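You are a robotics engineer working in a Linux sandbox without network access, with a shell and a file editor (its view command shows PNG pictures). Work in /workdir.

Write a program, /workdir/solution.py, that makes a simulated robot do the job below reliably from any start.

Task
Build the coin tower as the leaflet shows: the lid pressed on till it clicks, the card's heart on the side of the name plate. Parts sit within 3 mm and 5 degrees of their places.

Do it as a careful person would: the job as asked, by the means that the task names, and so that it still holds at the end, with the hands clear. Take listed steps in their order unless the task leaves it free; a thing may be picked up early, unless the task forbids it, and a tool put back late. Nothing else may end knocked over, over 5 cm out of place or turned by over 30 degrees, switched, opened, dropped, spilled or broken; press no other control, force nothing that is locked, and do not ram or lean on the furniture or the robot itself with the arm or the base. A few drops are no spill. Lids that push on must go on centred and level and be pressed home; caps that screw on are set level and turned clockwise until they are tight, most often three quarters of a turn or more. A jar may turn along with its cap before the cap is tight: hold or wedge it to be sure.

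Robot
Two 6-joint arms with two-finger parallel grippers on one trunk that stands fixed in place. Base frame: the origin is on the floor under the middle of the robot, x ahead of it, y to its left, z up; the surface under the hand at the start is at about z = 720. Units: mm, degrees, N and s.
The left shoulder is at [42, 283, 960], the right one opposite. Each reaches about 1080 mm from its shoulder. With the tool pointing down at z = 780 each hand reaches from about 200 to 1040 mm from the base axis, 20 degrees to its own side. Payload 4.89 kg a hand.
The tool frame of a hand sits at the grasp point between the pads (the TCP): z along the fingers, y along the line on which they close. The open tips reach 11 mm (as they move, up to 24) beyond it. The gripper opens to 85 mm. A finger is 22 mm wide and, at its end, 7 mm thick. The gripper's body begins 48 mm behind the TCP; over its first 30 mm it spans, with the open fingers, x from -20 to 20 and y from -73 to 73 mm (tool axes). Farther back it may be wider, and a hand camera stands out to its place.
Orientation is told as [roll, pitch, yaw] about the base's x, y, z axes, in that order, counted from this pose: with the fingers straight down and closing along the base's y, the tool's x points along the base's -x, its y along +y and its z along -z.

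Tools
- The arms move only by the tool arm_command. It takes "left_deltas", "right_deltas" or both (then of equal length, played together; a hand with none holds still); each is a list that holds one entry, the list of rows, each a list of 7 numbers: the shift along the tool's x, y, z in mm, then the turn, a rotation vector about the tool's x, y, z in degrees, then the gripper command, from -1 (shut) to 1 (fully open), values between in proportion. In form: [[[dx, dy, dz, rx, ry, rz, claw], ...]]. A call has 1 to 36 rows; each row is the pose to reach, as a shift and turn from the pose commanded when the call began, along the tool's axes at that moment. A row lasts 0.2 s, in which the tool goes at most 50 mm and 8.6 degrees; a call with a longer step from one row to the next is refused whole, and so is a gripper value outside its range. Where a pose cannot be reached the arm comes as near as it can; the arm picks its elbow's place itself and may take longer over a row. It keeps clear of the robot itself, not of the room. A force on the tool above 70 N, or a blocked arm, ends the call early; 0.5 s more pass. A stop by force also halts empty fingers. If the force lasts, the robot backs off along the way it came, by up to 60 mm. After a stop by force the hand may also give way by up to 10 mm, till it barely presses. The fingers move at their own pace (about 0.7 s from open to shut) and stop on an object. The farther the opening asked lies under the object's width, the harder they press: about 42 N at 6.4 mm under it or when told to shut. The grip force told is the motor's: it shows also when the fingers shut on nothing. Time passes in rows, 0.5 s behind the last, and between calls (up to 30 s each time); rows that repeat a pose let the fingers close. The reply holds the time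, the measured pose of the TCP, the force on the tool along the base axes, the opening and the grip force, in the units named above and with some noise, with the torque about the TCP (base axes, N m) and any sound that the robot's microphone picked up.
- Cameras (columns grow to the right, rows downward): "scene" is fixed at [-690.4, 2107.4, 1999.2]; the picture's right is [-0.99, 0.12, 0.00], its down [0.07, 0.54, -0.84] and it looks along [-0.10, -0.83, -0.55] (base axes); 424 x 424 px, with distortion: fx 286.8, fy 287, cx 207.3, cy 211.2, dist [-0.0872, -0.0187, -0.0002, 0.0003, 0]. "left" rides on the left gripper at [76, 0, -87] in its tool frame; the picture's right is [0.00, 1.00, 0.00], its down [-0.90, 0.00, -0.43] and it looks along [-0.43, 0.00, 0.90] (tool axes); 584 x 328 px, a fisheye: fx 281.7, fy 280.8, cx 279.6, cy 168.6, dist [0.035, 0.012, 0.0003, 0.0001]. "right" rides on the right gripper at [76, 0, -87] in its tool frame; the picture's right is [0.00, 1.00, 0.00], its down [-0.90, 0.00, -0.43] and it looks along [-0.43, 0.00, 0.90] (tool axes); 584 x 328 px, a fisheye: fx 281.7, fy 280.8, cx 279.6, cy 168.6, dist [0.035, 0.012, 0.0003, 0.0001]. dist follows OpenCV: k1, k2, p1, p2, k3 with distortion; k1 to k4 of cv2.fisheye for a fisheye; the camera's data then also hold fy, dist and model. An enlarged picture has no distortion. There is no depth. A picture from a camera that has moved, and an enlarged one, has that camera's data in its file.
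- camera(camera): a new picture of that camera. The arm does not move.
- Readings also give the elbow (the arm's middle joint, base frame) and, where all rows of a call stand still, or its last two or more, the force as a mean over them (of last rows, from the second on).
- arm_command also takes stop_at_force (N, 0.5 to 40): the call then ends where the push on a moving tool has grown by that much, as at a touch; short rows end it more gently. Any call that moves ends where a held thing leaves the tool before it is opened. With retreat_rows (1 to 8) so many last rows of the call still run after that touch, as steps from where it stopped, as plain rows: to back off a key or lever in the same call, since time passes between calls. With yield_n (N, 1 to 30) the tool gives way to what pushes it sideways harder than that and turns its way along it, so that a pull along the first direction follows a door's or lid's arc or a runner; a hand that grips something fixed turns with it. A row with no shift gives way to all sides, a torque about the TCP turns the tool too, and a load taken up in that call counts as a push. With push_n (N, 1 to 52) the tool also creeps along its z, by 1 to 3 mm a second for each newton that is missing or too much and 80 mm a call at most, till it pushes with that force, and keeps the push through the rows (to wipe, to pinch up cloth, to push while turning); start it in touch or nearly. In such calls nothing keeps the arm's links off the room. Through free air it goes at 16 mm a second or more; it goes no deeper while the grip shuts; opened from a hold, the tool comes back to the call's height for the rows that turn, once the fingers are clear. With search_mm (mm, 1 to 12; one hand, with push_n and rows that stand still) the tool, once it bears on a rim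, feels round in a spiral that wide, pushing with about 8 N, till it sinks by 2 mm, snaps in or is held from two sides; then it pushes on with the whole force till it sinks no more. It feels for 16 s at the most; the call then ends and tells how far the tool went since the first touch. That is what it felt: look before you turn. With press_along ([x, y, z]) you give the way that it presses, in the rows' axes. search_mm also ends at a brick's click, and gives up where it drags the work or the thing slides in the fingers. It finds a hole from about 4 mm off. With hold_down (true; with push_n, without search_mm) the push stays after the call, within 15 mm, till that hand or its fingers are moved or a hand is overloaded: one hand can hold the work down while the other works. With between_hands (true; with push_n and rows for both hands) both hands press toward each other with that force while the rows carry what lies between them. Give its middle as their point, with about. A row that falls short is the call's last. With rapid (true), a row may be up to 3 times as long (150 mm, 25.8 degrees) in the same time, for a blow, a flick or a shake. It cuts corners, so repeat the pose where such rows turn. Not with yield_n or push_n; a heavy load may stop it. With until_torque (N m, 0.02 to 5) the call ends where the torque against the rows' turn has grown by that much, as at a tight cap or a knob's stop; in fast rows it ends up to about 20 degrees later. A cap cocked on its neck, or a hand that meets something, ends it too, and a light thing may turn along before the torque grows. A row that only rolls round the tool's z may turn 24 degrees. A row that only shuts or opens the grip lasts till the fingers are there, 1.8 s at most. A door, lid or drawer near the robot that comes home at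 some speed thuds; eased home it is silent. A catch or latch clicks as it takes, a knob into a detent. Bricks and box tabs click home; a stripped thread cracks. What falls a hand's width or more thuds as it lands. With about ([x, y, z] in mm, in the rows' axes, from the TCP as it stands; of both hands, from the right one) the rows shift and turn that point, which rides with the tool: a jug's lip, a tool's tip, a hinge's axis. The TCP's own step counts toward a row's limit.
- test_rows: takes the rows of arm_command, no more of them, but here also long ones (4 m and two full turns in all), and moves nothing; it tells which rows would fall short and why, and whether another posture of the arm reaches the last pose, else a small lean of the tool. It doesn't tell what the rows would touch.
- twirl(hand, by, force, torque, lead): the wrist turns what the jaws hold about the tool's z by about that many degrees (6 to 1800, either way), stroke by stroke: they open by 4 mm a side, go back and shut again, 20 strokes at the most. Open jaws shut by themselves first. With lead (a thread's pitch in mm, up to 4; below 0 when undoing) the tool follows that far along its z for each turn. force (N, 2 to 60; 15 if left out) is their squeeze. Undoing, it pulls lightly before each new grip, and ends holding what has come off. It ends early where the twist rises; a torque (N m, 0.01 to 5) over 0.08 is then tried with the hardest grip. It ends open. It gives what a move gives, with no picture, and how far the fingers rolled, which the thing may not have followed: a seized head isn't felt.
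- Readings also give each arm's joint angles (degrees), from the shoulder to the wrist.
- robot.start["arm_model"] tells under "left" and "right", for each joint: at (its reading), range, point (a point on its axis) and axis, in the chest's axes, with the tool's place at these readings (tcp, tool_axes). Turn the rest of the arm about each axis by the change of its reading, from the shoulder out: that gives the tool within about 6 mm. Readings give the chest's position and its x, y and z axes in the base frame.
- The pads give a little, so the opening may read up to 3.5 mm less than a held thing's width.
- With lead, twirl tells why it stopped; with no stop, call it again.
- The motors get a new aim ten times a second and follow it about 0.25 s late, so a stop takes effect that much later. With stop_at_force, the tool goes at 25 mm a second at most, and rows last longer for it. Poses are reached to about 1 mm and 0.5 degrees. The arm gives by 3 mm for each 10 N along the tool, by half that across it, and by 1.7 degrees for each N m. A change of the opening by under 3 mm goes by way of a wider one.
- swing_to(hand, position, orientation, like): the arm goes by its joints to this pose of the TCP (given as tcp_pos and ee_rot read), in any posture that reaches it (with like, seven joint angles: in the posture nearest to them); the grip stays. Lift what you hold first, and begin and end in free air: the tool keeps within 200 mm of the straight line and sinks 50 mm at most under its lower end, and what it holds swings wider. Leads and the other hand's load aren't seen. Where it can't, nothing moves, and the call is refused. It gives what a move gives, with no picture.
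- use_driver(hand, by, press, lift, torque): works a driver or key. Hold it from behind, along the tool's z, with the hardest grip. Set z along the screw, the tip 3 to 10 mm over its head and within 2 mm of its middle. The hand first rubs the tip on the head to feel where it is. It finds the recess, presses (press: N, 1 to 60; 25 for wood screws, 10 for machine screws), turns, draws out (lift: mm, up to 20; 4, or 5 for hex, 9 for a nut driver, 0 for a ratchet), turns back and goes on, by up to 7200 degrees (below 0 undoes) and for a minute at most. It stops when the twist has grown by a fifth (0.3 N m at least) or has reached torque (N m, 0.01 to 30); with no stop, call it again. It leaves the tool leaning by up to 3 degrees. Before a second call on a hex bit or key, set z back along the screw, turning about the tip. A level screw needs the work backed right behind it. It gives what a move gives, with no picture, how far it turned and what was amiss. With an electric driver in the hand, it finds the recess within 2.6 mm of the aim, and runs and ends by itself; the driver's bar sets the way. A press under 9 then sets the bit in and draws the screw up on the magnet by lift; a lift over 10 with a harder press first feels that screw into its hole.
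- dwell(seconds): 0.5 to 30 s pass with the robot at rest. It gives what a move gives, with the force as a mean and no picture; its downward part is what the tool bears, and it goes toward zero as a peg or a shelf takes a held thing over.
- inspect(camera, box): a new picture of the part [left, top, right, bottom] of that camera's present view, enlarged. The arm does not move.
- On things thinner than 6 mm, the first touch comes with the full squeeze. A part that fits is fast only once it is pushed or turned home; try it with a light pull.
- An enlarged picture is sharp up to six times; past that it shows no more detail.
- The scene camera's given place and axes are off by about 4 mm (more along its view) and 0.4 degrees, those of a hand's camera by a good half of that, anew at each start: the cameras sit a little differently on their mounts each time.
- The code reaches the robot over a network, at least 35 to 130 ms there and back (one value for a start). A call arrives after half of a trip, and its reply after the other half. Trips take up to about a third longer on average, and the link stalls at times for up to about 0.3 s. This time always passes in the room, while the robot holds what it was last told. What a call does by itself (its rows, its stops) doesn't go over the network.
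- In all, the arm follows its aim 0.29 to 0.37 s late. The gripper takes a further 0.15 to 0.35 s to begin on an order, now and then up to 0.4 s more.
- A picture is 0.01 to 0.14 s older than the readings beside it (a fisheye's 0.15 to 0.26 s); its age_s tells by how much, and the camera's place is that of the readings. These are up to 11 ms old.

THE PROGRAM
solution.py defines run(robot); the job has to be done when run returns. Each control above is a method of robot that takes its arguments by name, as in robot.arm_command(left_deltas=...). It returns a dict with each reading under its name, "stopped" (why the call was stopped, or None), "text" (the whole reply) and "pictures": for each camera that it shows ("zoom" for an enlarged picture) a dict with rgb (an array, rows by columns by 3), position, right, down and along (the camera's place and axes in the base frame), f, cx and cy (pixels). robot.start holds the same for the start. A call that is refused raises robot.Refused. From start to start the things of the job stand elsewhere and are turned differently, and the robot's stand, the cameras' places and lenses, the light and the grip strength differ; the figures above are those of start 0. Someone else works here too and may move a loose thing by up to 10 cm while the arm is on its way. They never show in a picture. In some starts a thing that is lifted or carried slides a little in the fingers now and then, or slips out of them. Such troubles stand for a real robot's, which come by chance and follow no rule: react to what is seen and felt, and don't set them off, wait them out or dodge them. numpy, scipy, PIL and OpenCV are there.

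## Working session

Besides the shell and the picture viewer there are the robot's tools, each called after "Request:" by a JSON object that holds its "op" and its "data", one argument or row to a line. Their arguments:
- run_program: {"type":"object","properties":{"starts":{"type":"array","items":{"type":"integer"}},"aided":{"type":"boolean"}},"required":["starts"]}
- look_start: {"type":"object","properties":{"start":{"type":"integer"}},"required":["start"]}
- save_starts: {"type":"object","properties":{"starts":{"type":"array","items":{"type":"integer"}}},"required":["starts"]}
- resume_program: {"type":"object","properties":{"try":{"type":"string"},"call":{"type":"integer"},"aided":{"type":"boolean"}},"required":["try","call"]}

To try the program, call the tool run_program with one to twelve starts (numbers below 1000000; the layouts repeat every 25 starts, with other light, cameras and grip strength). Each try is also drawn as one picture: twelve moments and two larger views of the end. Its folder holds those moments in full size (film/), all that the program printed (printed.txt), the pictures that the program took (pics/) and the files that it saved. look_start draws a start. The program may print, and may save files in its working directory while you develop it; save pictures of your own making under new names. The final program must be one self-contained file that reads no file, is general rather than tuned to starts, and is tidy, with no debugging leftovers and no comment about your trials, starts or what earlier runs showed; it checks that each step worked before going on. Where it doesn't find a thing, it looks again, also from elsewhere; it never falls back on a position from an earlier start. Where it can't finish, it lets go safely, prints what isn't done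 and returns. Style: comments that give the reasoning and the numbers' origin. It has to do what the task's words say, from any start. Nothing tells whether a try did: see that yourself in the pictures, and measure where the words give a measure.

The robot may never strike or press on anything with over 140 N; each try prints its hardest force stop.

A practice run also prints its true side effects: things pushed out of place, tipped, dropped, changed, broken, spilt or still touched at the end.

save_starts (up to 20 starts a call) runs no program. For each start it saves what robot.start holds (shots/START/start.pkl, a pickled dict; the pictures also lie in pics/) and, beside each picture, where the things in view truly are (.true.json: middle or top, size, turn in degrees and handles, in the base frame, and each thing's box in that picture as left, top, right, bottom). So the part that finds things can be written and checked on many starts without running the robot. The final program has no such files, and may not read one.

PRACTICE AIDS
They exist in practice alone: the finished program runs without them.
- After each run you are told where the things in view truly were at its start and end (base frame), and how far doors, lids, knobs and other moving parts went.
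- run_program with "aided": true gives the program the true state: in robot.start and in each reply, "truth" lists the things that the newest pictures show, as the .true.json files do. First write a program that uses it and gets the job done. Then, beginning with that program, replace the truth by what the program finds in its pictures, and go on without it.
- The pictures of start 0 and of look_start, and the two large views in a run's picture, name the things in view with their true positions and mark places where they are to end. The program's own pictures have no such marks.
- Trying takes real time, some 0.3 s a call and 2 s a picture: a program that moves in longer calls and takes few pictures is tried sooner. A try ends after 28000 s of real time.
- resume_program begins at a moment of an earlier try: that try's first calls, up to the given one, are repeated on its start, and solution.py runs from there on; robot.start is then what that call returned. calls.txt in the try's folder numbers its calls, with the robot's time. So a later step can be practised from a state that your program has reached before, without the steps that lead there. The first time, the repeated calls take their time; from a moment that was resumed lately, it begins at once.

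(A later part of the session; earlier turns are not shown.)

```bash
cd /workdir; ls; ls dev dev/src; cat b.sh; wc -l dev/src/*; cat runs/017_start19/log.txt | cut -c1-220 | tail -80
```

```text
b.sh
dev
lt.py
mont.py
pics
runs
shots
solution.py
start0
tile.py
dev:
ba.pkl
ba.py
ba0.pkl
case_gt.pkl
collect.py
collect2.py
dbg.py
dims.py
drops.py
ed.py
exp1.py
gr.py
hooks.py
lasts.py
lastv.py
lib0.py
mkscenes.py
mock.py
offs.py
pl.py
rp.py
scenes.pkl
src
src_016
t.py
t2.py
t3.py
t3all.py
t3d.py
t3sc.py
tall.py
tfind.py
tplan.py
tri.py
vis0.py

dev/src:
10_geometry.py
20_shapes.py
30_arm.py
40_vision.py
50_find.py
60_robot.py
70_plan.py
80_watch.py
90_job.py
#!/bin/sh
cd /workdir; cat dev/src/*.py "$@" > solution.py; python3 -c "import solution"
  142 dev/src/10_geometry.py
  153 dev/src/20_shapes.py
  111 dev/src/30_arm.py
  163 dev/src/40_vision.py
  274 dev/src/50_find.py
  232 dev/src/60_robot.py
  184 dev/src/70_plan.py
  140 dev/src/80_watch.py
  240 dev/src/90_job.py
 1639 total
544   lower:feel l rel[1.5 0.3 1.9][-0.2 0.1 -0.2] w44.3 F[-0.1 1.3 -0.4] row 13 (left hand): FORCE
545   let_go:set_fingers l  w64.4 F[0.1 0.2 -0.1] 
549   back_off:feel l  w64.4 F[-0.2 0.1 -0.2] 
555   park:set_fingers l  w85.2 F[-0.1 0.1 -0.2] 
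570 #64 measure_tower:best_fit base v78-81 0.54  d [1.2 -0.3 1.3][-0.0 0.0 -0.1] 1s
570 #65 in_place:best_fit case v78-81 0.67  d [1.1 -0.1 1.8][-0.1 0.0 -0.3] 1s
570    collar [83.2 -68.8]
570 MISFIT case [0.6 0.2] True
570 DONE case
582 #66 take_stock:fit base v82-83 0.58  d [-0.6 0.5 -0.0][0.2 -0.2 -0.0] 0s
582 #67 take_stock:fit lid v82-83 0.75  d [-0.2 1.2 0.5][0.6 0.1 -0.1] 0s
582 #68 take_stock:fit card v82-83 0.52  d [-12.1 3.2 -5.3][0.6 6.4 -2.2] 0s
591 #69 locate:find lid v84-85 0.82 [443.2 -227.4 729.4][16.8 -2.9 20.6] d [-0.2 1.3 -1.3][0.0 -1.2 179.7] 1s
591 PLAN lid right w48 [0.0 0.0 34.3][0.0 180.0 0.0] P
595   grasp:set_fingers r  w68.3 F[-0.0 -0.1 0.1] 
601 #70 grasp:fit lid v84-86 0.82  d [0.1 0.2 0.2][0.1 -0.1 0.0] 0s
601 #71 confirmed lid [86] 0.92
604   grasp:feel r  w68.4 F[-0.1 -0.5 0.8] 
606   grasp:set_fingers r  w47.9 F[0.1 -0.1 0.1] 
609   lift_clear:feel r  w47.9 F[0.2 0.2 0.6] 
613   go:follow r  w0.3 F[0.6 -0.5 0.0] row 19 (right hand): the held thing left the tool
613 SETBACK the lid slipped out of the fingers send < send < follow < go < insert < install
621   park:set_fingers r  w85.4 F[-0.0 -0.2 -0.2] 
621 #72 take_stock:fit base v87-88 0.59  d [-0.8 0.6 0.1][0.0 -0.2 -0.0] 0s
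621 #73 take_stock:fit card v87-88 0.50  d [-8.8 3.4 -6.5][0.7 2.0 -2.2] 0s
669 #74 search:find lid v89-92 0.68 [401.4 -182.2 719.9][-0.4 -0.5 -86.3] d [317.9 -103.3 -163.5][0.2 -0.6 3.4] 2s
679 #75 locate:find lid v93-94 0.82 [402.0 -182.2 719.4][-0.0 -0.5 93.5] d [-0.0 0.6 -0.5][1.4 -0.5 179.8] 1s
679 PLAN lid right w48 [0.0 0.0 34.3][0.0 180.0 0.0] P
683   grasp:set_fingers r  w68.4 F[0.0 -0.2 -0.1] 
686 #76 grasp:fit lid v93-95 0.82  d [0.1 0.1 0.2][0.1 -0.0 -0.0] 0s
686 #77 confirmed lid [95] 0.92
690   grasp:feel r  w68.4 F[-0.8 -0.3 0.5] 
692   grasp:set_fingers r  w48.1 F[-0.1 0.1 0.1] 
695   lift_clear:feel r  w48.1 F[-0.7 0.6 0.0] 
713 #78 confirmed lid [96] 0.89
717   insert:feel r rel[0.3 1.1 16.8][0.1 0.3 0.0] w48.1 F[-0.1 0.9 0.1] 
732 #79 measure_held:best_fit lid v97-101 0.76  d [0.2 -0.9 -0.4][0.1 0.3 -0.1] 3s
732 #80 measure_tower:best_fit case v97-101 0.65  d [-0.2 0.0 -0.2][0.0 0.0 -0.3] 0s
732    collar [39.4 -38.9]
732 OFFSET lid [0.2 1.8 0.0]
739   lower:feel r rel[0.3 0.5 0.3][-0.1 0.1 0.2] w48.1 F[-1.7 0.9 1.5] row 12 (right hand): FORCE
741   let_go:set_fingers r  w67.9 F[-0.3 -0.0 0.4] 
745   back_off:feel r  w67.9 F[-0.2 0.3 -0.4] 
747   press_lid:set_fingers r  w0.0 F[0.2 -0.1 -0.1] 
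752   press_lid:feel r  w0.0 F[-0.1 -0.5 1.9] row 14 (right hand): FORCE
754   install:press_lid r  w0.0 F[-3.1 -3.6 19.1]  heard: snap
768   park:set_fingers r  w85.5 F[-0.1 -0.1 -0.1] 
788 #81 measure_tower:best_fit case v102-105 0.72  d [0.3 0.5 -0.2][0.0 -0.0 0.2] 0s
788    collar [31.0 -37.2]
788 #82 in_place:best_fit lid v102-105 0.75  d [-0.1 0.3 -1.1][-0.0 0.1 0.3] 0s
788 MISFIT lid [1.0 0.1] True
788 DONE lid
794 #83 take_stock:fit base v106-107 0.59  d [-0.5 0.0 0.1][0.3 -0.1 0.0] 0s
794 #84 take_stock:fit card v106-107 0.51  d [-8.4 3.0 -6.5][0.4 1.9 -2.2] 0s
803 #85 locate:find card v108-109 0.88 [599.8 -145.3 731.9][0.2 -0.2 -84.1] d [-0.1 0.3 -0.4][-0.0 -0.0 0.1] 1s
803 PLAN card right w4 [0.0 0.0 87.5][180.0 -0.0 0.0] P
807   grasp:set_fingers r  w24.0 F[-0.1 0.1 0.0] 
810 #86 grasp:fit card v108-110 0.89  d [0.0 -0.0 0.0][-0.0 -0.0 0.0] 0s
810 #87 confirmed card [110] 0.98
814   grasp:feel r  w24.0 F[0.1 0.2 -0.6] 
816   grasp:set_fingers r  w3.8 F[-1.4 -0.3 -0.1] 
818   lift_clear:feel r  w3.8 F[0.1 -0.6 0.0] 
822 #88 confirmed card [111] 0.82
826   insert:feel r rel[0.1 -0.8 24.3][0.2 -0.2 -0.1] w3.8 F[0.1 0.7 -0.5] 
834 SETBACK the left camera has nowhere to look from face < two_sides < sight < insert < install
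847   lift_clear:feel r  w3.8 F[-0.1 0.3 -1.2] 
847 SETBACK the left hand has no clear way go < park < insert < install
849   lift_clear:feel r  w3.8 F[0.1 0.0 0.1] 
849 SETBACK the left hand has no clear way go < park < insert < install
851   lift_clear:feel r  w3.8 F[-0.1 -0.1 -0.1] 
875   lower:feel r rel[380.4 -5.5 -23.1][0.1 -0.1 134.7] w3.8 F[0.4 -0.5 0.2] row 19 (right hand): FORCE
877   let_go:set_fingers r  w24.0 F[0.0 0.1 0.2] 
881   back_off:feel r  w24.0 F[-0.9 -0.6 -0.1] 
893 SETBACK the left hand has no clear way go < park < take_stock < install
893 SETBACK the left hand has no clear way go < park < take_stock < install
893 SETBACK the left hand has no clear way go < park < take_stock < install
893 SETBACK the left hand has no clear way go < park < take_stock < install
893 SETBACK the left hand has no clear way go < park < take_stock < install
893 SETBACK the left hand has no clear way go < park < take_stock < install
893 SETBACK the left hand has no clear way go < park < take_stock < install
```

```bash
cd /workdir; cat dev/src/10_geometry* dev/src/20_shapes* dev/src/30_arm*
```

```text
import collections
import itertools

import cv2
import numpy as np
from scipy.sparse.csgraph import dijkstra
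from scipy.spatial import ConvexHull
from scipy.spatial.transform import Rotation

HANDS = ("left", "right")
SIDE = {"left": 1, "right": -1}
OTHER = {"left": "right", "right": "left"}
X, Y, UP = np.eye(3)


class Setback(Exception):
    """A step did not work out; the caller looks again and retries."""


# --------------------------------------------------------------------------
# Geometry. A pose is a 4 x 4 matrix. A solid is an array of boxes, each five
# rows: its centre, its three axes and its half sizes.
# --------------------------------------------------------------------------

inv = np.linalg.inv
norm = np.linalg.norm
CORNERS = np.array(list(itertools.product((-1.0, 1.0), repeat=3)))


def unit(v):
    v = np.asarray(v, float)
    return v / np.maximum(norm(v, axis=-1, keepdims=True), 1e-12)


def dot(a, b):
    return np.sum(a * b, axis=-1)


def cheapest_first(options):
    """Tuples sorted by the cost that they begin with; the impossible ones are left out."""
    return sorted((option for option in options if option[0] < np.inf), key=lambda option: option[0])


def turn(x=0.0, y=0.0, z=0.0):
    """The matrix of a rotation vector in degrees."""
    return cv2.Rodrigues(np.radians([float(x), float(y), float(z)]))[0]


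def turn_vector(R):
    return Rotation.from_matrix(R[..., :3, :3]).as_rotvec(degrees=True)


def angle(a, b):
    return np.degrees(np.arccos(np.clip(dot(unit(a), unit(b)), -1, 1)))


def frame(p=(0, 0, 0), R=np.eye(3)):
    T = np.eye(4)
    T[:3, :3], T[:3, 3] = R, p
    return T


def raised(T, height):
    return frame(UP * height) @ T


def nudge(step, pivot):
    """A shift and a turn (radians) about a pivot, from six numbers."""
    R = turn(*np.degrees(step[3:]))
    return frame(pivot + step[:3] - R @ pivot, R)


def apply(T, points):
    return np.asarray(points, float) @ T[:3, :3].T + T[:3, 3]


def apart(A, B):
    """Distance and angle between two poses."""
    chord = norm(A[:3, :3] - B[:3, :3]) / np.sqrt(8)
    return norm(A[:3, 3] - B[:3, 3]), np.degrees(2 * np.arcsin(min(chord, 1)))


def box(x0, x1, y0, y1, z0, z1):
    lo, hi = np.array([x0, y0, z0], float), np.array([x1, y1, z1], float)
    return np.vstack([(lo + hi) / 2, np.eye(3), np.abs(hi - lo) / 2])[None]


def block(length, width, z0, z1, x=0.0, y=0.0):
    return box(x - length / 2, x + length / 2, y - width / 2, y + width / 2, z0, z1)


def rod(a, b, across, radius):
    """A square bar round the line from a to b that overhangs both ends by its radius."""
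    length = norm(b - a)
    along = (b - a) / length
    return np.array([[(a + b) / 2, along, across, np.cross(along, across), [length / 2 + radius, radius, radius]]])


def join(*solids):
    return np.concatenate([np.zeros((0, 5, 3)), *solids])


def moved(T, solid):
    out = solid.copy()
    out[:, :4] = solid[:, :4] @ T[:3, :3].T
    out[:, 0] += T[:3, 3]
    return out


def corners(solid):
    return (solid[:, :1] + (CORNERS * solid[:, 4:]) @ solid[:, 1:4]).reshape(-1, 3)


def clearance(A, B, enough=30.0):
    """The gap between two solids, at most `enough`, by separating axes; below 0 they overlap."""
    offset = B[None, :, 0] - A[:, None, 0]
    extent_a, extent_b = ((s[:, 4:] @ np.abs(s[:, 1:4]))[:, 0] for s in (A, B))
    i, j = np.nonzero((np.abs(offset) - extent_a[:, None] - extent_b < enough).all(-1))
    if not len(i):
        return enough
    a, b = A[i, 1:4], B[j, 1:4]
    axes = np.concatenate([a, b, unit(np.cross(a[:, :, None], b[:, None]).reshape(-1, 9, 3) + 1e-9)], 1)
    gaps = (np.abs(axes @ offset[i, j, :, None])
            - np.abs(axes @ a.transpose(0, 2, 1)) @ A[i, 4, :, None]
            - np.abs(axes @ b.transpose(0, 2, 1)) @ B[j, 4, :, None])
    return min(enough, gaps.max(1).min())


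def in_boxes(solid, points):
    """The points in the axes of each box: boxes x points x 3."""
    return (np.atleast_2d(points)[None] - solid[:, :1]) @ solid[:, 1:4].transpose(0, 2, 1)


def hidden(solid, points, eye):
    """Which points the solid hides from the eye. Points on its near surface count as seen."""
    start = in_boxes(solid, points)
    way = in_boxes(solid, eye) - start + 1e-9
    half = solid[:, 4:] - 0.05
    t0, t1 = (-half - start) / way, (half - start) / way
    return (np.minimum(t0, t1).max(-1).clip(0) < np.maximum(t0, t1).min(-1).clip(None, 1)).any(0)


# --------------------------------------------------------------------------
# The things. Their sizes (mm) were measured by fitting these models to close
# pictures from many sides. Each has its origin under its middle (a ramp: under
# its bore), z up and x along its length.
# --------------------------------------------------------------------------

def box_edges(solid, bevel):
    """Edges as (end, end, normal of one face, normal of the other, radius of the rounding)."""
    edges = []
    for centre, *axes, half in solid:
        for i, s, t in itertools.product(range(3), (-1, 1), (-1, 1)):
            j, k = (i + 1) % 3, (i + 2) % 3
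            mid = centre + s * half[j] * axes[j] + t * half[k] * axes[k]
            edges.append((mid - half[i] * axes[i], mid + half[i] * axes[i], s * axes[j], t * axes[k], bevel))
    return edges


def ring(length, width, z, x=0.0):
    """The sides of a level rectangle as (end, end, outward direction)."""
    ends = np.array([(x + a * length / 2, b * width / 2, z) for a, b in ((-1, -1), (1, -1), (1, 1), (-1, 1))])
    return [(a, b, unit(np.cross(b - a, UP))) for a, b in zip(ends, np.roll(ends, -1, 0))]


def rim(length, width, z, bevel, x=0.0, facing=1):
    """The edges of an opening in a level face."""
    return [(a, b, facing * UP, -outward, bevel) for a, b, outward in ring(length, width, z, x)]


class Shape:
    """A thing's solid, and its edges cut into short pieces that can be looked for in pictures."""

    def __init__(self, solid, edges, piece):
        self.solid = solid
        self.hull = corners(solid)[ConvexHull(corners(solid)).vertices]
        self.centre = (self.hull.min(0) + self.hull.max(0)) / 2
        self.radius = norm(self.hull - self.centre, axis=1).max()
        # Half turns about its main axes: the poses that are easily mistaken for the true one.
        self.flips = [nudge(np.append([0, 0, 0], np.pi * axis), self.hull.mean(0))
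                      for axis in np.linalg.eigh(np.cov(self.hull.T))[1].T]
        pieces = []
        for a, b, face1, face2, bevel in edges:
            length = norm(b - a) - 2          # corners are rounded: leave out 1 mm at each end
            count = max(1, round(length / piece))
            half = unit(b - a) * length / count / 2
            for k in range(count if length > 1.5 else 0):
                mid = a + unit(b - a) + (2 * k + 1) * half
                touching = (np.abs(in_boxes(solid, mid)) < solid[:, 4:] + 0.05).all(-1).sum()
                if touching < 2:              # a seam between two boxes shows no edge
                    pieces.append((mid, half, face1, face2, [bevel]))
        self.mid, self.half, self.face1, self.face2, self.bevel = map(np.array, zip(*pieces))

    def seen_from(self, eye):
        """For each piece: where its rounded edge appears, whether it is seen, whether it is outline."""
        sight = unit(eye - self.mid)
        a, b = dot(self.face1, sight), dot(self.face2, sight)
        outline = a * b < 0
        outward = self.face1 + self.face2
        grazing = unit(np.cross(self.half, sight))
        grazing *= np.sign(dot(grazing, outward))[:, None]
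        core = self.mid - self.bevel * outward / (1 + dot(self.face1, self.face2))[:, None]
        points = core + self.bevel * np.where(outline[:, None], grazing, unit(outward))
        seen = (np.abs(dot(unit(self.half), sight)) < 0.97) & (np.maximum(a, b) > 0.08)
        return points, seen & ~hidden(self.solid, self.mid, eye), outline


def chute_pose(height):
    return frame((8, 0, height - 3), turn(y=15.2))


def ramp_shape(height):
    """A 16 x 30 sleeve with a square bore; from its top a railed chute falls 15 degrees along +x."""
    sleeve = block(16, 30, 0, height)
    chute = moved(chute_pose(height),
                  join(box(0, 46, -15, 15, -2.9, 0), box(0, 46, -15, -13, 0, 3), box(0, 46, 13, 15, 0, 3)))
    edges = (box_edges(sleeve, 0.7) + box_edges(chute, 0.3)
             + rim(8.6, 8.6, height, bevel=0.6) + rim(8.6, 8.6, 0, facing=-1, bevel=0.6))
    return Shape(join(sleeve, chute), edges, 4)


def case_shape():
    """An open tube with 3 mm walls, a white band at its foot and another 8 mm under its top."""
    walls = join(*[block(114, 3, 0, CASE_HEIGHT, y=s * 20.5) for s in (-1, 1)],
                 *[block(3, 38, 0, CASE_HEIGHT, x=s * 55.5) for s in (-1, 1)])
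    bands = [(a, b, outward, outward, 0) for z in BAND_EDGES for a, b, outward in ring(114.6, 44.6, z)]
    return Shape(walls, box_edges(block(114, 44, 0, CASE_HEIGHT), 0) + bands, 9)


def lid_shape():
    """A 12 mm plate with the coin slot, on a 7 mm plug that goes into the case."""
    solid = join(block(118, 48, LID_PLUG, LID_HEIGHT), block(107, 37.6, 0, LID_PLUG))
    return Shape(solid, box_edges(solid, 1.9) + rim(32, 3.9, LID_HEIGHT, bevel=1.9), 6)


def card_shape():
    solid = block(80, 4, 0, 100)
    return Shape(solid, box_edges(solid, 0.6), 7)


def base_shape():
    """A slab on low feet with a plinth, two square posts and the card's slot; the name plate is at -y."""
    slab = block(*SLAB_SIZE, 2.5, SLAB_TOP)
    rest = join(block(107, 36.6, SLAB_TOP, PLINTH_TOP, x=TOWER_X),
                block(8, 8, PLINTH_TOP, TALL_TOP, x=TALL_X), block(8, 8, PLINTH_TOP, SHORT_TOP, x=SHORT_X),
                block(92, 18, SLAB_TOP, SLOT_TOP, x=SLOT_X))
    # The slab's lower edges drown in its shadow and are left out.
    edges = [e for e in box_edges(slab, 2) if e[0][2] + e[1][2] > 10]
    return Shape(join(slab, rest), edges + box_edges(rest, 0.9) + rim(81, 4.7, SLOT_TOP, x=SLOT_X, bevel=1.1), 6)


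def board_shape():
    """The job board with its three pegs and the card's stand; its origin lies in its top face."""
    pegs = [block(8, 8, 0, 20, x, y) for x, y in ((-88, 66), (235, -95), (-231, -85))]
    solid = join(block(620, 280, -BOARD_THICKNESS, 0), moved(STAND_ON_BOARD, block(92, 18, 0, 15)), *pegs)
    return Shape(solid, [e for e in box_edges(solid[:2], 0.6) if e[0][2] + e[1][2] > -1], 15)


def leaflet_shape():
    """An A3 sheet that leans back over its foot plate; its view from above is a dark panel round an orange one."""
    sheet = moved(PRINTED_LID, block(420, 297, -2, 0, -63.3, 103.5))
    printed = [(*apply(PRINTED_LID, [a, b]), PRINTED_LID[:3, 2], PRINTED_LID[:3, 2], 0)
               for a, b, _ in ring(88, 35.5, 0) + ring(182, 69, 0, x=37.5)]
    return Shape(join(sheet, box(-210, 210, 10, 193, 0, 3)), box_edges(sheet, 0) + printed, 15)


SLAB_SIZE, SLAB_TOP, PLINTH_TOP, SHORT_TOP, TALL_TOP, SLOT_TOP = (240, 90), 22, 30, 102, 132, 35.8
TALL_X, TOWER_X, SHORT_X, SLOT_X = -94, -50, -6, 66
CASE_HEIGHT, BAND_EDGES, LID_PLUG, LID_HEIGHT, BOARD_THICKNESS = 135, (2, 6, 123, 127), 7, 19, 12
LID_SINKS = LID_PLUG - 1                              # clicked home, its plate stays just clear of the rim
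TABLE_GUESS = 720                                     # as the task gives it; measured at the start
BOARD_FROM_BASE = frame((0, 65, 0))
STAND_ON_BOARD = frame((235, 30, 0), turn(z=6))
PRINTED_LID = frame((0, 0, 6), turn(x=60)) @ frame((63.3, 45, 0))
RAMP_HEIGHT = {"red": 45, "yellow": 75, "blue": 60}
RED_TOP = PLINTH_TOP + RAMP_HEIGHT["red"]
SHAPES = {name: ramp_shape(height) for name, height in RAMP_HEIGHT.items()}
SHAPES.update(case=case_shape(), lid=lid_shape(), card=card_shape(),
              base=base_shape(), board=board_shape(), leaflet=leaflet_shape())
# The parts without a colour of their own are searched for by their clearest lines: the card's sides, and
# the case's bands with the corners between them.
CLEAREST_LINES = {"case": [edge[:2] for edge in box_edges(block(114, 44, 4, 125), 0)],
                  "card": [apply(frame(UP * 50, turn(x=90)), side[:2]) for side in ring(80, 100, 0)]}

# The leaflet's steps in their order: what each part goes onto, its seat there, and how far above
# that seat the two first meet.
Step = collections.namedtuple("Step", "onto seat entry")
STEPS = {"red": Step("base", frame((TALL_X, 0, PLINTH_TOP)), TALL_TOP - PLINTH_TOP),
         "yellow": Step("base", frame((SHORT_X, 0, PLINTH_TOP), turn(z=180)), SHORT_TOP - PLINTH_TOP),
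         "blue": Step("base", frame((TALL_X, 0, RED_TOP)), TALL_TOP - RED_TOP),
         "case": Step("base", frame((TOWER_X, 0, SLAB_TOP)), RED_TOP + RAMP_HEIGHT["blue"] - SLAB_TOP),
         "lid": Step("case", frame((0, 0, CASE_HEIGHT - LID_SINKS)), LID_SINKS),
         "card": Step("base", frame((SLOT_X, 0, SLAB_TOP)), SLOT_TOP - SLAB_TOP)}


# --------------------------------------------------------------------------
# The robot's body, for telling what it reaches and what it would touch.
# --------------------------------------------------------------------------

DOWN = np.diag([-1.0, 1.0, -1.0])                     # the tool's axes at roll = pitch = yaw = 0
CAMERA_MOUNT = frame((76, 0, -87), turn(y=-25.5) @ turn(z=90))    # x right, y down, z along the view
FULL_OPENING = 85.0
# Link lengths as they follow from the joint points of robot.start["arm_model"].
UPPER_ARM, FOREARM, WRIST_LINK, WRIST_TO_TCP, WRIST_INSET = 425, 392, 100, 242, 134
# The hand behind the fingers, measured in a picture from the other hand:
# housing up to the wrist, connector, camera, camera bracket.
HAND_BODY = join(box(-37, 37, -37, 37, -300, -98), box(-55, -30, -17, 17, -120, -80),
                 box(64, 101, -13, 13, -116, -80), box(37, 70, -6, 6, -126, -102))
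# The plate that carries both arms and the mast behind them, from the scene picture, with room to spare.
ROBOT_STAND = join(box(-200, 215, -560, 560, 0, 805), box(-200, 20, -35, 35, 0, 1700))


def fingertip(opening):
    """How far the tips reach beyond the TCP: they swing on 57 mm links, from 11 (open) to 24."""
    return np.sqrt(57.0 ** 2 - (opening / 2 - 5) ** 2) - 32.4


def finger_solid(opening):
    """The pads, the knuckles behind them and the inner links, which slant in towards the palm."""
    tip, inner = fingertip(opening), opening / 2
    pads = [box(-11, 11, s * inner, s * (inner + 12), tip - 38, tip) for s in (-1, 1)]
    knuckles = [box(-16, 16, s * (inner + 1), s * (inner + 32), tip - 62, tip - 38) for s in (-1, 1)]
    slant = np.degrees(np.arcsin((inner - 5) / 57))
    links = [moved(frame((0, s * 12.7, -77.4), turn(x=-s * slant)), block(39, 8, 0, 57)) for s in (-1, 1)]
    return join(*pads, *knuckles, *links)


def hand_solid(opening):
    span = max(66, opening / 2 + 32)
    return join(finger_solid(opening), box(-20, 20, -span, span, -98, -46), HAND_BODY)


def aimed(eye, target, roll=0.0):
    """The tool pose with the camera at `eye`, below the fingers at roll 0, and the target in clear sight."""
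    sight = unit(np.subtract(target, eye))
    right = unit(np.cross(UP, sight))
    # The fingers fill a third of the picture; the middle of the rest is 12.5 degrees off the tool's z.
    R = np.column_stack([np.cross(right, sight), right, sight]) @ turn(z=roll) @ turn(y=12.5)
    return frame(eye - R @ CAMERA_MOUNT[:3, 3], R)


class Arm:
    """Closed-form kinematics of one arm, elbow up and wrist ahead as at the start."""

    def __init__(self, hand, start):
        model = start["arm_model"][hand]
        self.side = SIDE[hand]
        self.root = np.array(start["chest position"]) + model["point"][0]
        self.roll_limit = model["range"][6][1] - 8

    def wrist(self, tcp, z):
        """The wrist's centre, the arm plane's forward and sideways axes and the wrist link's axis."""
        centre = tcp - WRIST_TO_TCP * z
        dx, dy, _ = centre - self.root
        heading = np.arctan2(dy, dx) + self.side * np.arcsin(WRIST_INSET / max(np.hypot(dx, dy), WRIST_INSET))
        ahead = np.array([np.cos(heading), np.sin(heading), 0])
        sideways = np.array([-ahead[1], ahead[0], 0])
        return centre, ahead, sideways, unit(np.cross(z, sideways))

    def roll(self, T):
        """The last joint's angle, counted anticlockwise from above for both arms."""
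        link = self.wrist(T[:3, 3], T[:3, 2])[3]
        return np.degrees(np.arctan2(-link @ T[:3, 1], -link @ T[:3, 0]))

    def pose(self, tcp, z, roll):
        link = self.wrist(tcp, z)[3]
        return frame(tcp, np.column_stack([-link, np.cross(link, z), z]) @ turn(z=-roll))

    def links(self, T):
        """The arm's solid with the tool at T, or None where T is out of comfortable reach."""
        centre, ahead, sideways, link = self.wrist(T[:3, 3], T[:3, 2])
        knuckle = centre - WRIST_LINK * link
        out, up = (knuckle - self.root) @ ahead, knuckle[2] - self.root[2]
        reach = np.hypot(out, up)
        # Keep away from the stretched or folded elbow, the straight wrist and the last joint's ends.
        if (not 230 < reach < UPPER_ARM + FOREARM - 10 or out < 110
                or abs(T[:3, 2] @ sideways) > 0.93 or abs(self.roll(T)) > self.roll_limit):
            return None
        lean = np.arctan2(out, up) - np.arccos((reach ** 2 + UPPER_ARM ** 2 - FOREARM ** 2) / (2 * reach * UPPER_ARM))
        elbow = self.root + UPPER_ARM * (np.sin(lean) * ahead + np.cos(lean) * UP)
        inset = -self.side * WRIST_INSET * sideways
        return join(rod(self.root + inset, elbow + inset, sideways, 58), rod(elbow, knuckle - inset, sideways, 44),
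                    rod(knuckle - 1.1 * inset, knuckle, link, 40), rod(knuckle - 18 * link, centre, sideways, 39))

    def gap(self, T, solid, obstacles):
        """The room left round the arm and a solid at its tool; far below 0 where T is out of reach."""
        links = self.links(T)
        if links is None:
            return -100.0
        return min(clearance(moved(T, solid), obstacles), clearance(links, obstacles))

    def between(self, A, B, mm, degrees):
        """Poses on the straight way from A to B, closer near its ends. The last joint stays in its range."""
        roll_a, roll_b = self.roll(A), self.roll(B)
        count = int(max(np.divide(apart(A, B), (mm, degrees)))) + 1
        while True:
            shares = np.arange(1, count + 1) / count
            shares -= 0.6 * np.sin(2 * np.pi * shares) / (2 * np.pi)
            mixes = [(A + t * (B - A), roll_a + t * (roll_b - roll_a)) for t in shares]
            poses = [self.pose(mix[:3, 3], unit(mix[:3, 2]), roll) for mix, roll in mixes]
            excess = np.max(np.divide([apart(P, Q) for P, Q in zip([A] + poses, poses)], (mm, degrees)))
            if excess <= 1 or count > 200:
                return poses
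            count = int(count * min(excess, 3)) + 1
```

```bash
cd /workdir; cat dev/src/60_robot* dev/src/70_plan*
```

```text
# --------------------------------------------------------------------------
# Moving and looking.
# --------------------------------------------------------------------------

ROW_MM, ROW_DEGREES, MAX_ROWS = 42.0, 7.5, 36         # a little under what a row and a call allow
ROOM = 18                                             # mm kept round the hand on its way: it cuts corners
BACK_OFF = frame((0, 0, -70))                         # where the fingers come from and go back to
PARKED = {hand: aimed((600, side * 540, 1220), (640, side * 190, TABLE_GUESS)) for hand, side in SIDE.items()}


class Scene:
    """Where the things were last seen, and which of them are built together."""

    def __init__(self):
        self.table, self.place, self.tower = TABLE_GUESS, {}, ["base"]

    def solid(self, *without):
        things = [moved(T, SHAPES[name].solid) for name, T in self.place.items() if name not in without]
        return join(box(250, 1400, -1000, 1000, 0, self.table), *things)

    def blockers(self, name):
        """What may hide a thing: not the clear case, nor the table and the board's plate, which lie under it."""
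        return join(self.solid(name, "case", "board")[1:], moved(self.place["board"], SHAPES["board"].solid[1:]))

    def points(self, name):
        return apply(self.place[name], SHAPES[name].mid)

    def seats(self, name):
        """The poses in which a part is in its place; the case and the lid fit either way round."""
        seat = self.place[STEPS[name].onto] @ STEPS[name].seat
        return [seat] + [seat @ frame(R=turn(z=180))] * (name in ("case", "lid"))

    def seat_near(self, name, T):
        return min(self.seats(name), key=lambda seat: apart(seat, T)[1])

    def move_tower(self, member, T):
        """The base is loose: where one member of the tower has gone, the others have gone with it."""
        change = T @ inv(self.place[member])
        for name in self.tower:
            self.place[name] = change @ self.place[name]


class Body:
    """The robot: its readings, moves along checked ways, and pictures."""

    def __init__(self, robot, scene):
        self.robot, self.scene, self.reading = robot, scene, robot.start
        self.arms = {hand: Arm(hand, robot.start) for hand in HANDS}
        self.cameras = {hand: Camera(robot.start["pictures"][hand]) for hand in HANDS}
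        self.asked_opening = {hand: FULL_OPENING for hand in HANDS}
        self.clicked = False
        self.holds = {}                               # for a hand that holds a part: its name and the grip

    def tool(self, hand):
        R = Rotation.from_euler("xyz", self.reading[hand + "_ee_rot"], degrees=True).as_matrix()
        return frame(self.reading[hand + "_tcp_pos"], R @ DOWN)

    def opening(self, hand):
        return self.reading[hand + "_gripper_width"]

    def force(self, hand):
        return np.array(self.reading.get(hand + "_mean force", self.reading[hand + "_ft_force"]))

    def nearest_hand(self, T):
        return min(HANDS, key=lambda hand: apart(self.tool(hand), T)[0])

    def held_pose(self, hand):
        return self.tool(hand) @ inv(self.holds[hand][1].pose)

    def load(self, hand):
        """The solid that a hand holds, in its tool's axes."""
        if hand not in self.holds:
            return NOTHING
        name, grip = self.holds[hand]
        return moved(inv(grip.pose), SHAPES[name].solid)

    def solid(self, hand, T=None):
        T = self.tool(hand) if T is None else T
        links = self.arms[hand].links(T)
        return join(moved(T, hand_solid(self.opening(hand))), NOTHING if links is None else links)

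    def obstacles(self, hand):
        other = OTHER[hand]
        return join(self.scene.solid(), ROBOT_STAND, self.solid(other), moved(self.tool(other), self.load(other)))

    def send(self, hand, steps, **options):
        """One call; the steps are poses relative to the tool's present aim. Returns why it stopped."""
        claw = 2 * self.asked_opening[hand] / FULL_OPENING - 1
        rows = [[*map(float, step[:3, 3]), *map(float, turn_vector(step)), float(claw)] for step in steps]
        self.reading = self.robot.arm_command(**{hand + "_deltas": [rows]}, **options)
        stopped = self.reading["stopped"]
        self.clicked |= any(sound in self.reading["text"].partition("heard:")[2] for sound in ("click", "snap"))
        for holder, (name, grip) in self.holds.items():
            if self.opening(holder) < grip.width - 5 or (holder == hand and "left the tool" in (stopped or "")):
                del self.holds[holder]
                raise Setback(f"the {name} slipped out of the fingers")
        return stopped

    def set_fingers(self, hand, opening):
        if opening != self.asked_opening[hand]:
            self.asked_opening[hand] = opening
            self.send(hand, [np.eye(4)] * 3)

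    def follow(self, hand, goals, pace=1.0):
        """Go through the poses in straight lines."""
        here = self.tool(hand)
        poses = [P for A, B in zip([here] + goals, goals)
                 for P in self.arms[hand].between(A, B, pace * ROW_MM, pace * ROW_DEGREES)]
        poses += poses[-1:] * 2                       # the arm trails its aim by up to two rows
        while poses:
            # A row's turn is told from the call's start, so a call must stay under half a turn.
            batch = list(itertools.takewhile(lambda P: apart(here, P)[1] < 170, poses[:MAX_ROWS]))
            stopped = self.send(hand, [inv(here) @ P for P in batch])
            if stopped:
                raise Setback(f"the {hand} hand was stopped: {stopped}")
            here, poses = batch[-1], poses[len(batch):]

    def feel(self, hand, goal, force, step=5.0, by=None):
        """Go straight to a pose, or `by` another, `step` mm a row. Returns why it stopped, if something pushed back."""
        here = self.tool(hand)
        changes = [inv(here) @ T for T in (here, by, goal) if T is not None]
        ends = [np.append(T[:3, 3], np.radians(turn_vector(T))) for T in changes]
        counts = [max(np.divide(apart(A, B), (step, 2))) for A, B in zip(changes, changes[1:])]
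        counts = np.multiply(counts, min(1, (MAX_ROWS - 3) / (sum(counts) + 1e-9))).astype(int) + 1
        rows = [row for a, b, count in zip(ends, ends[1:], counts) for row in np.linspace(a, b, count + 1)[1:]]
        return self.send(hand, [nudge(row, np.zeros(3)) for row in rows + rows[-1:]], stop_at_force=force)

    def search(self, hand, force):
        """Let a held part that bears on a rim feel round until it sinks in."""
        down = -self.tool(hand)[2, :3]
        self.send(hand, [np.eye(4)] * MAX_ROWS, push_n=force, search_mm=3, press_along=down.tolist())

    def back_off(self, hand):
        self.feel(hand, self.tool(hand) @ BACK_OFF, 10)

    def route(self, hand, goal, room=ROOM):
        """Waypoints of the quickest clear way, by poses over and behind its ends or before the shoulder."""
        arm, start, obstacles = self.arms[hand], self.tool(hand), self.obstacles(hand)
        load = self.load(hand)
        solid = join(hand_solid(self.opening(hand)), load, moved(frame((0, 0, 15)), load))    # it may slide out a bit
        start_gap, goal_gap = (arm.gap(T, solid, obstacles) for T in (start, goal))
        if goal_gap < 1:
            return None

        def clear(P):
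            # Near its ends a way cannot have more room than they have.
            gone, to_go = apart(start, P)[0], apart(P, goal)[0]
            needed = min(room, start_gap - 2 + 0.05 * gone, goal_gap - 2 + 0.05 * to_go)
            return arm.gap(P, solid, obstacles) >= (needed if gone < 80 else max(needed, 0))

        stops = [start, goal]
        for T, height in itertools.product((start, goal), self.scene.table + np.array([0, 170, 270, 400])):
            homeward = frame(120 * unit((arm.root - T[:3, 3]) * (1, 1, 0)))
            home = arm.pose(np.array([520, arm.side * 280, height]), -UP, arm.roll(T))
            poses = (raised(P, max(0, height - P[2, 3])) for P in (T, T @ BACK_OFF @ BACK_OFF, homeward @ T, home))
            stops += filter(clear, poses)
        rows = np.array([[max(np.divide(apart(A, B), (ROW_MM, ROW_DEGREES))) + 3 for B in stops] for A in stops])
        checked = set()
        for _ in range(200):                          # legs are checked only when the quickest way needs them
            _, onward = dijkstra(rows, indices=1, return_predecessors=True)
            if onward[0] < 0:
                break
            way = [0]
            while way[-1] != 1:
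                way.append(onward[way[-1]])
            for a, b in set(zip(way, way[1:])) - checked:
                checked.add((a, b))
                if not all(map(clear, arm.between(stops[a], stops[b], 25, 12))):
                    rows[a, b] = rows[b, a] = np.inf
            if np.isfinite(rows[way[:-1], way[1:]]).all():
                return [stops[k] for k in way[1:]]
        return None

    def go(self, hand, goal):
        """By a roomy way if there is one, else slowly by a narrow one. A load is carried gently."""
        for room, pace in ((ROOM, 0.6 if hand in self.holds else 1.0), (ROOM / 3, 0.3)):
            way = self.route(hand, goal, room)
            if way:
                return self.follow(hand, way, pace)
        raise Setback(f"the {hand} hand has no clear way")

    def park(self, *hands):
        """Out of the other arm's way, looking over the table from the side. A hemmed-in hand goes last."""
        away = [hand for hand in hands if apart(self.tool(hand), PARKED[hand])[0] > 15]
        for hand in sorted(away, key=lambda hand: len(away) > 1 and self.route(hand, PARKED[hand]) is None):
            self.go(hand, PARKED[hand])
        for hand in hands:
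            self.set_fingers(hand, FULL_OPENING)

    def face(self, hand, points, wanted, distance, roll=None, keep_off=NOTHING):
        """Bring a camera to where it sees most of the points, near the wanted directions, distance and wrist roll."""
        arm, centre = self.arms[hand], (points.min(0) + points.max(0)) / 2
        roll = np.clip(arm.roll(self.tool(hand)), -120, 120) if roll is None else roll
        obstacles = self.obstacles(hand)
        options = []
        for azimuth, elevation, farther in itertools.product(range(0, 360, 15), range(15, 85, 10), (0, 100, 250)):
            direction = turn(z=azimuth) @ turn(y=-elevation)[:, 0]
            eye = centre + (distance + farther) * direction
            cost = angle(direction, np.atleast_2d(wanted)).min() + farther / 5
            cost += 120 * hidden(obstacles, points[::len(points) // 30 + 1], eye).mean()
            surplus = arm.roll(aimed(eye, centre)) - roll
            options += [(cost + abs(extra) / 6, eye, surplus + extra) for extra in range(-135, 181, 45)]
        obstacles, solid = join(obstacles, keep_off), hand_solid(FULL_OPENING)
        poses = (aimed(eye, centre, spin) for _, eye, spin in cheapest_first(options))
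        for T in itertools.islice((T for T in poses if arm.gap(T, solid, obstacles) > ROOM + 7), 12):
            way = self.route(hand, T)
            if way:
                self.follow(hand, way)
                return self.set_fingers(hand, FULL_OPENING)
        raise Setback(f"the {hand} camera has nowhere to look from")

    def picture(self, hand, points=None):
        """An enlarged picture that just holds the points or, without any, of all that the fingers leave free."""
        camera, pose = self.cameras[hand], self.tool(hand) @ CAMERA_MOUNT
        centre, half = np.array([0, -0.24]), 0.58
        if points is not None:
            local = apply(inv(pose), points)
            flat = local[:, :2] / np.maximum(local[:, 2:], 1)
            centre = (flat.min(0) + flat.max(0)) / 2
            half = np.clip(np.ptp(flat, axis=0).max() / 2 + 0.05, 0.16, 0.6)   # 0.16 is the sharpest enlargement
        lens = camera.lens
        ends = centre + half * np.array([[-1, 0], [0, -1], [1, 0], [0, 1]])
        matrix = np.array([[lens["f"], 0, lens["cx"]], [0, lens["fy"], lens["cy"]], [0, 0, 1]])
        pixels = cv2.fisheye.distortPoints(ends[None], matrix, np.asarray(lens["dist"], float))[0]
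        size = np.array(lens["rgb"].shape[1::-1])
        low = np.clip([pixels[0, 0], pixels[1, 1]], 0, size - 60)
        high = np.clip([pixels[2, 0], pixels[3, 1]], low + 60, size)
        reply = self.robot.inspect(camera=hand, box=[int(v) for v in (*low, *high)])
        return View(reply["pictures"]["zoom"], camera, pose[:3, 3],
                    join(moved(self.tool(hand), finger_solid(self.opening(hand))), self.solid(OTHER[hand])))


# --------------------------------------------------------------------------
# Planning: which hand takes a part how, and whether it passes it to the other.
# --------------------------------------------------------------------------

# A grip: the tool's pose in the part's axes, the width held, the opening before and after, how poor a
# hold it is, and whether it is good enough to fit the part with.
Grip = collections.namedtuple("Grip", "pose width opening cost precise")
HOVER = 10                                            # mm under a part while it is measured over its seat


def grips(contact, along, across, width, tilts, depths, cost=0.0, precise=False):
    """Grips that close `across` on a point; the fingers point `along`, tilted about the closing line.

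    A depth is how far the tips reach past the point; at 11 mm the pads have a square hold round it.
    """
    found = []
    for tilt, depth, y in itertools.product(tilts, depths, (across, -across)):
        z = turn(*tilt * across) @ along
        pose = frame(contact - z * (fingertip(width) - depth), np.column_stack([np.cross(y, z), y, z]))
        found.append(Grip(pose, width, min(width + 20, FULL_OPENING),
                          cost + abs(tilt) / 4 + 1.5 * (max(depths) - depth), precise))
    return found


def swept(grip):
    """The room that a hand takes while it closes or opens."""
    return join(hand_solid(grip.opening), finger_solid(grip.width + 4))


def hands_gap(first, second):
    return clearance(*(moved(grip.pose, swept(grip)) for grip in (first, second)))


def part_grips(name):
    """The grips from above that fit a part, and others for picking it up however it may lie."""
    found = []
    if name in RAMP_HEIGHT:
        top, chute = RAMP_HEIGHT[name], chute_pose(RAMP_HEIGHT[name])
        found += grips((0, 0, top - 16), -UP, Y, 30, range(-60, 61, 12), (17, 10, 3), precise=True)
        found += grips((0, 0, 7), UP, Y, 30, range(-100, 101, 20), (6, 1))
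        found += grips(apply(chute, (36, 0, 0)), -chute[:3, 0], Y, 30, range(-100, 101, 20), (7,), 5)
        for s in (-1, 1):
            for z in range(top - 40, 0, -14):
                found += grips((0, 0, z), s * Y, X, 16, range(-60, 61, 20), (9, 2))
            found += grips(apply(chute, (36, 0, 0)), s * Y, chute[:3, 2], 6, range(-60, 61, 20), (10, 3), 25)
    elif name == "case":
        for z, along in ((CASE_HEIGHT, -UP), (0, UP)):
            for x in (0, -35, 35):
                found += grips((x, 0, z) + 20 * along, along, Y, 44, range(-60, 61, 15), (17, 8), abs(x) / 3, z > 0)
            # Lying flat it is too wide for the fingers, so one of them goes in at an open end, as far as
            # its tilt allows with 2.5 mm to spare above and below, and they pinch a narrow wall.
            for s, t, (tilt, depth) in itertools.product((-1, 1), (-1, 1), ((30, 16), (45, 13), (58, 10), (68, 3))):
                y = (16.5 - 11 / np.cos(np.radians(tilt))) * t * along[2]
                found += grips((s * 55.5, y, z), along, t * X, 3, (tilt,), (depth,), 16 - depth)
        for s in (-1, 1):
            found += grips((-37 * s, 0, 45), s * X, Y, 44, range(-45, 46, 15), (17, 8), 5)
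    elif name == "lid":
        for x, s in itertools.product((0, -42, 42), (-1, 1)):
            found += grips((x, 0, 13), s * UP, Y, 48, range(-84, 85, 12), (9, 6, 3, 0), abs(x) / 4, x == 0 > s)
            if x:
                found += grips((x, 0, 9.5), s * Y, UP, 19, range(-60, 61, 20), (5, -5), 10)
    else:
        found += grips((0, 0, 80), -UP, Y, 4, range(-45, 46, 15), (17, 8), precise=True)
        for contact, along in (((0, 0, 14), UP), ((26, 0, 30), -X), ((-26, 0, 30), X), ((26, 0, 70), -X), ((-26, 0, 70), X)):
            found += grips(contact, along, Y, 4, range(-45, 46, 15), (12, 0))
        # Lying flat it just fits between the open fingers.
        for z, s in itertools.product((12, 30, 50, 70, 88), (-1, 1)):
            found += grips((0, 0, z), s * Y, X, 80, (-40, -20, 0, 20, 40), (10, 5, 1.5, 0.5), 10 + abs(z - 50) / 2)
    return [grip for grip in found if clearance(moved(grip.pose, swept(grip)), SHAPES[name].solid) > 1.5]


class Planner:
    """Chooses grips and poses for one part among the things as they stand."""

    def __init__(self, body, name):
        self.arms, self.name, self.scene = body.arms, name, body.scene
        self.obstacles = join(self.scene.solid(name), ROBOT_STAND)
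        self.grips = part_grips(name)

    def cost(self, hand, grip, part, lift=40):
        """How awkward it is to reach the part at a pose with this grip and to lift it; inf if impossible."""
        arm, T = self.arms[hand], part @ grip.pose
        if T[2, 2] > 0:
            return np.inf
        solid, least = swept(grip), np.inf
        for P in (T, T @ BACK_OFF, raised(T, lift), T @ frame(BACK_OFF[:3, 3] / 2), raised(T, lift / 2)):
            least = min(least, arm.gap(P, solid, self.obstacles))
            if least < 1.5:
                return np.inf
        crossing = max(0, -SIDE[hand] * apply(T, (0, 0, -150))[1])
        return 60 / least + crossing / 12 + angle(T[:3, 2], -UP) / 10 + max(0, abs(arm.roll(T)) - 150)

    def seating(self, hand, grip):
        """The cost of fitting the part with this grip, and the best of its seats."""
        return min(((self.cost(hand, grip, seat, STEPS[self.name].entry + HOVER) if grip.precise else np.inf, seat)
                    for seat in self.scene.seats(self.name)), key=lambda option: option[0])

    def passes(self, holds):
        """Ways to pass the part from one of the (cost, hand, grip) holds to a grip that can fit it."""
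        takers = {hand: cheapest_first((grip.cost + self.seating(hand, grip)[0], grip) for grip in self.grips)
                  for hand in HANDS}
        options = []
        for cost, hand, grip in holds:
            for onward, second in takers[OTHER[hand]]:
                spread = angle(grip.pose[:3, 2], second.pose[:3, 2])
                # Side by side the wrists would collide; head-on they would be stretched straight.
                gap = hands_gap(grip, second) if 35 < spread < 150 else 0
                if gap > 4:
                    options.append((cost + onward + 150 / gap + max(0, spread - 110) / 3, hand, grip, second))
        return cheapest_first(options)[:40]

    def room_for_both(self, hand, grip, second, part):
        """The least gap round the two arms while the part is passed at this pose."""
        giver, taker = self.arms[hand], self.arms[OTHER[hand]]
        A, B = part @ grip.pose, part @ second.pose
        loaded = join(swept(grip), moved(inv(grip.pose), SHAPES[self.name].solid))
        gap = min(arm.gap(T @ back, solid, self.obstacles)
                  for arm, T, solid in ((giver, A, loaded), (taker, B, swept(second))) for back in (np.eye(4), BACK_OFF))
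        if gap < 0:
            return gap
        return min(gap, clearance(giver.links(A), join(taker.links(B), moved(B, HAND_BODY))),
                   clearance(taker.links(B), moved(A, HAND_BODY)))

    def meeting(self, hand, grip, second, near):
        """A pose of the part in free air where both hands reach it, each leaning to its own side."""
        a, b = grip.pose[:3, 2], second.pose[:3, 2]
        across, up = SIDE[hand] * unit(b - a), -unit(a + b)
        level = frame(R=[np.cross(across, up), across, up]) @ frame(-SHAPES[self.name].centre)
        spots = np.array(list(itertools.product((500, 620), (-200, 0, 200), self.scene.table + np.array([150, 280]))))
        turns = sorted(itertools.product((0, -30, 30, -55, 55), (0, -30, 30)), key=norm)
        for spot, (yaw, lean) in itertools.product(sorted(spots, key=lambda spot: norm(spot - near)), turns):
            part = frame(spot, turn(z=yaw) @ turn(y=lean)) @ level
            rolls = self.arms[hand].roll(part @ grip.pose), self.arms[OTHER[hand]].roll(part @ second.pose)
            if np.abs(rolls).max() < 150 and self.room_for_both(hand, grip, second, part) > ROOM + 7:
                return part
        return None

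    def holds(self):
        """The (cost, hand, grip) ways to pick the part up. Where it is hemmed in, the fingers open less."""
        for less in (0, 12):
            narrowed = [grip._replace(opening=max(grip.opening - less, grip.width + 5)) for grip in self.grips]
            holds = cheapest_first((grip.cost + self.cost(hand, grip, self.scene.place[self.name]), hand, grip)
                                   for hand in HANDS for grip in narrowed)
            if holds:
                return holds
        raise Setback(f"no grip reaches the {self.name} where it lies")

    def first_grip(self):
        """A hand and grip that can also fit the part; else one that can pass it on; else any that gets it out."""
        holds = self.holds()
        for _, hand, grip in cheapest_first((cost + self.seating(*hold)[0], *hold) for cost, *hold in holds):
            return hand, grip
        for _, hand, grip, second in self.passes(holds[:40]):
            if self.meeting(hand, grip, second, self.scene.place[self.name][:3, 3]) is not None:
                return hand, grip
        return holds[0][1:]

    def next_grip(self, hand, grip, near):
        """Where the other hand takes the part over, and with which grip; None if it cannot."""
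        for _, _, _, second in self.passes([(0, hand, grip)]):
            part = self.meeting(hand, grip, second, near)
            if part is not None:
                return part, second
        return None

    def as_held(self, grip, pose):
        """The grip as it was measured. One that has slid far is no longer good for fitting the part."""
        precise = any(planned.precise and planned.width == grip.width and np.less(apart(planned.pose, pose), 10).all()
                      for planned in self.grips)
        return grip._replace(pose=pose, precise=precise)

    def resting_places(self, hand, grip, near):
        """Poses on free spots of the board or the table where this grip can put the part, upright if possible."""
        shape, board = SHAPES[self.name], self.scene.place["board"]
        spots = [*apply(board, list(itertools.product(range(-240, 241, 60), (-70, 0, 70), [0]))),
                 *np.array(list(itertools.product(range(440, 801, 60), range(-480, 481, 60), [self.scene.table])))]
        # An open hand needs this much room, whichever way it comes for the part.
        spots = [spot for spot in spots if clearance(moved(frame(spot), block(180, 180, 2, 150)), self.obstacles) > 0]
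        for tilt, spot in itertools.product((0, 90, -90, 180), sorted(spots, key=lambda spot: norm(spot - near))[:12]):
            poses = [resting(shape, turn(z=yaw) @ turn(x=tilt), *spot) for yaw in range(0, 360, 45)]
            for _, T in cheapest_first((self.cost(hand, grip, T), T) for T in poses)[:1]:
                yield T
```

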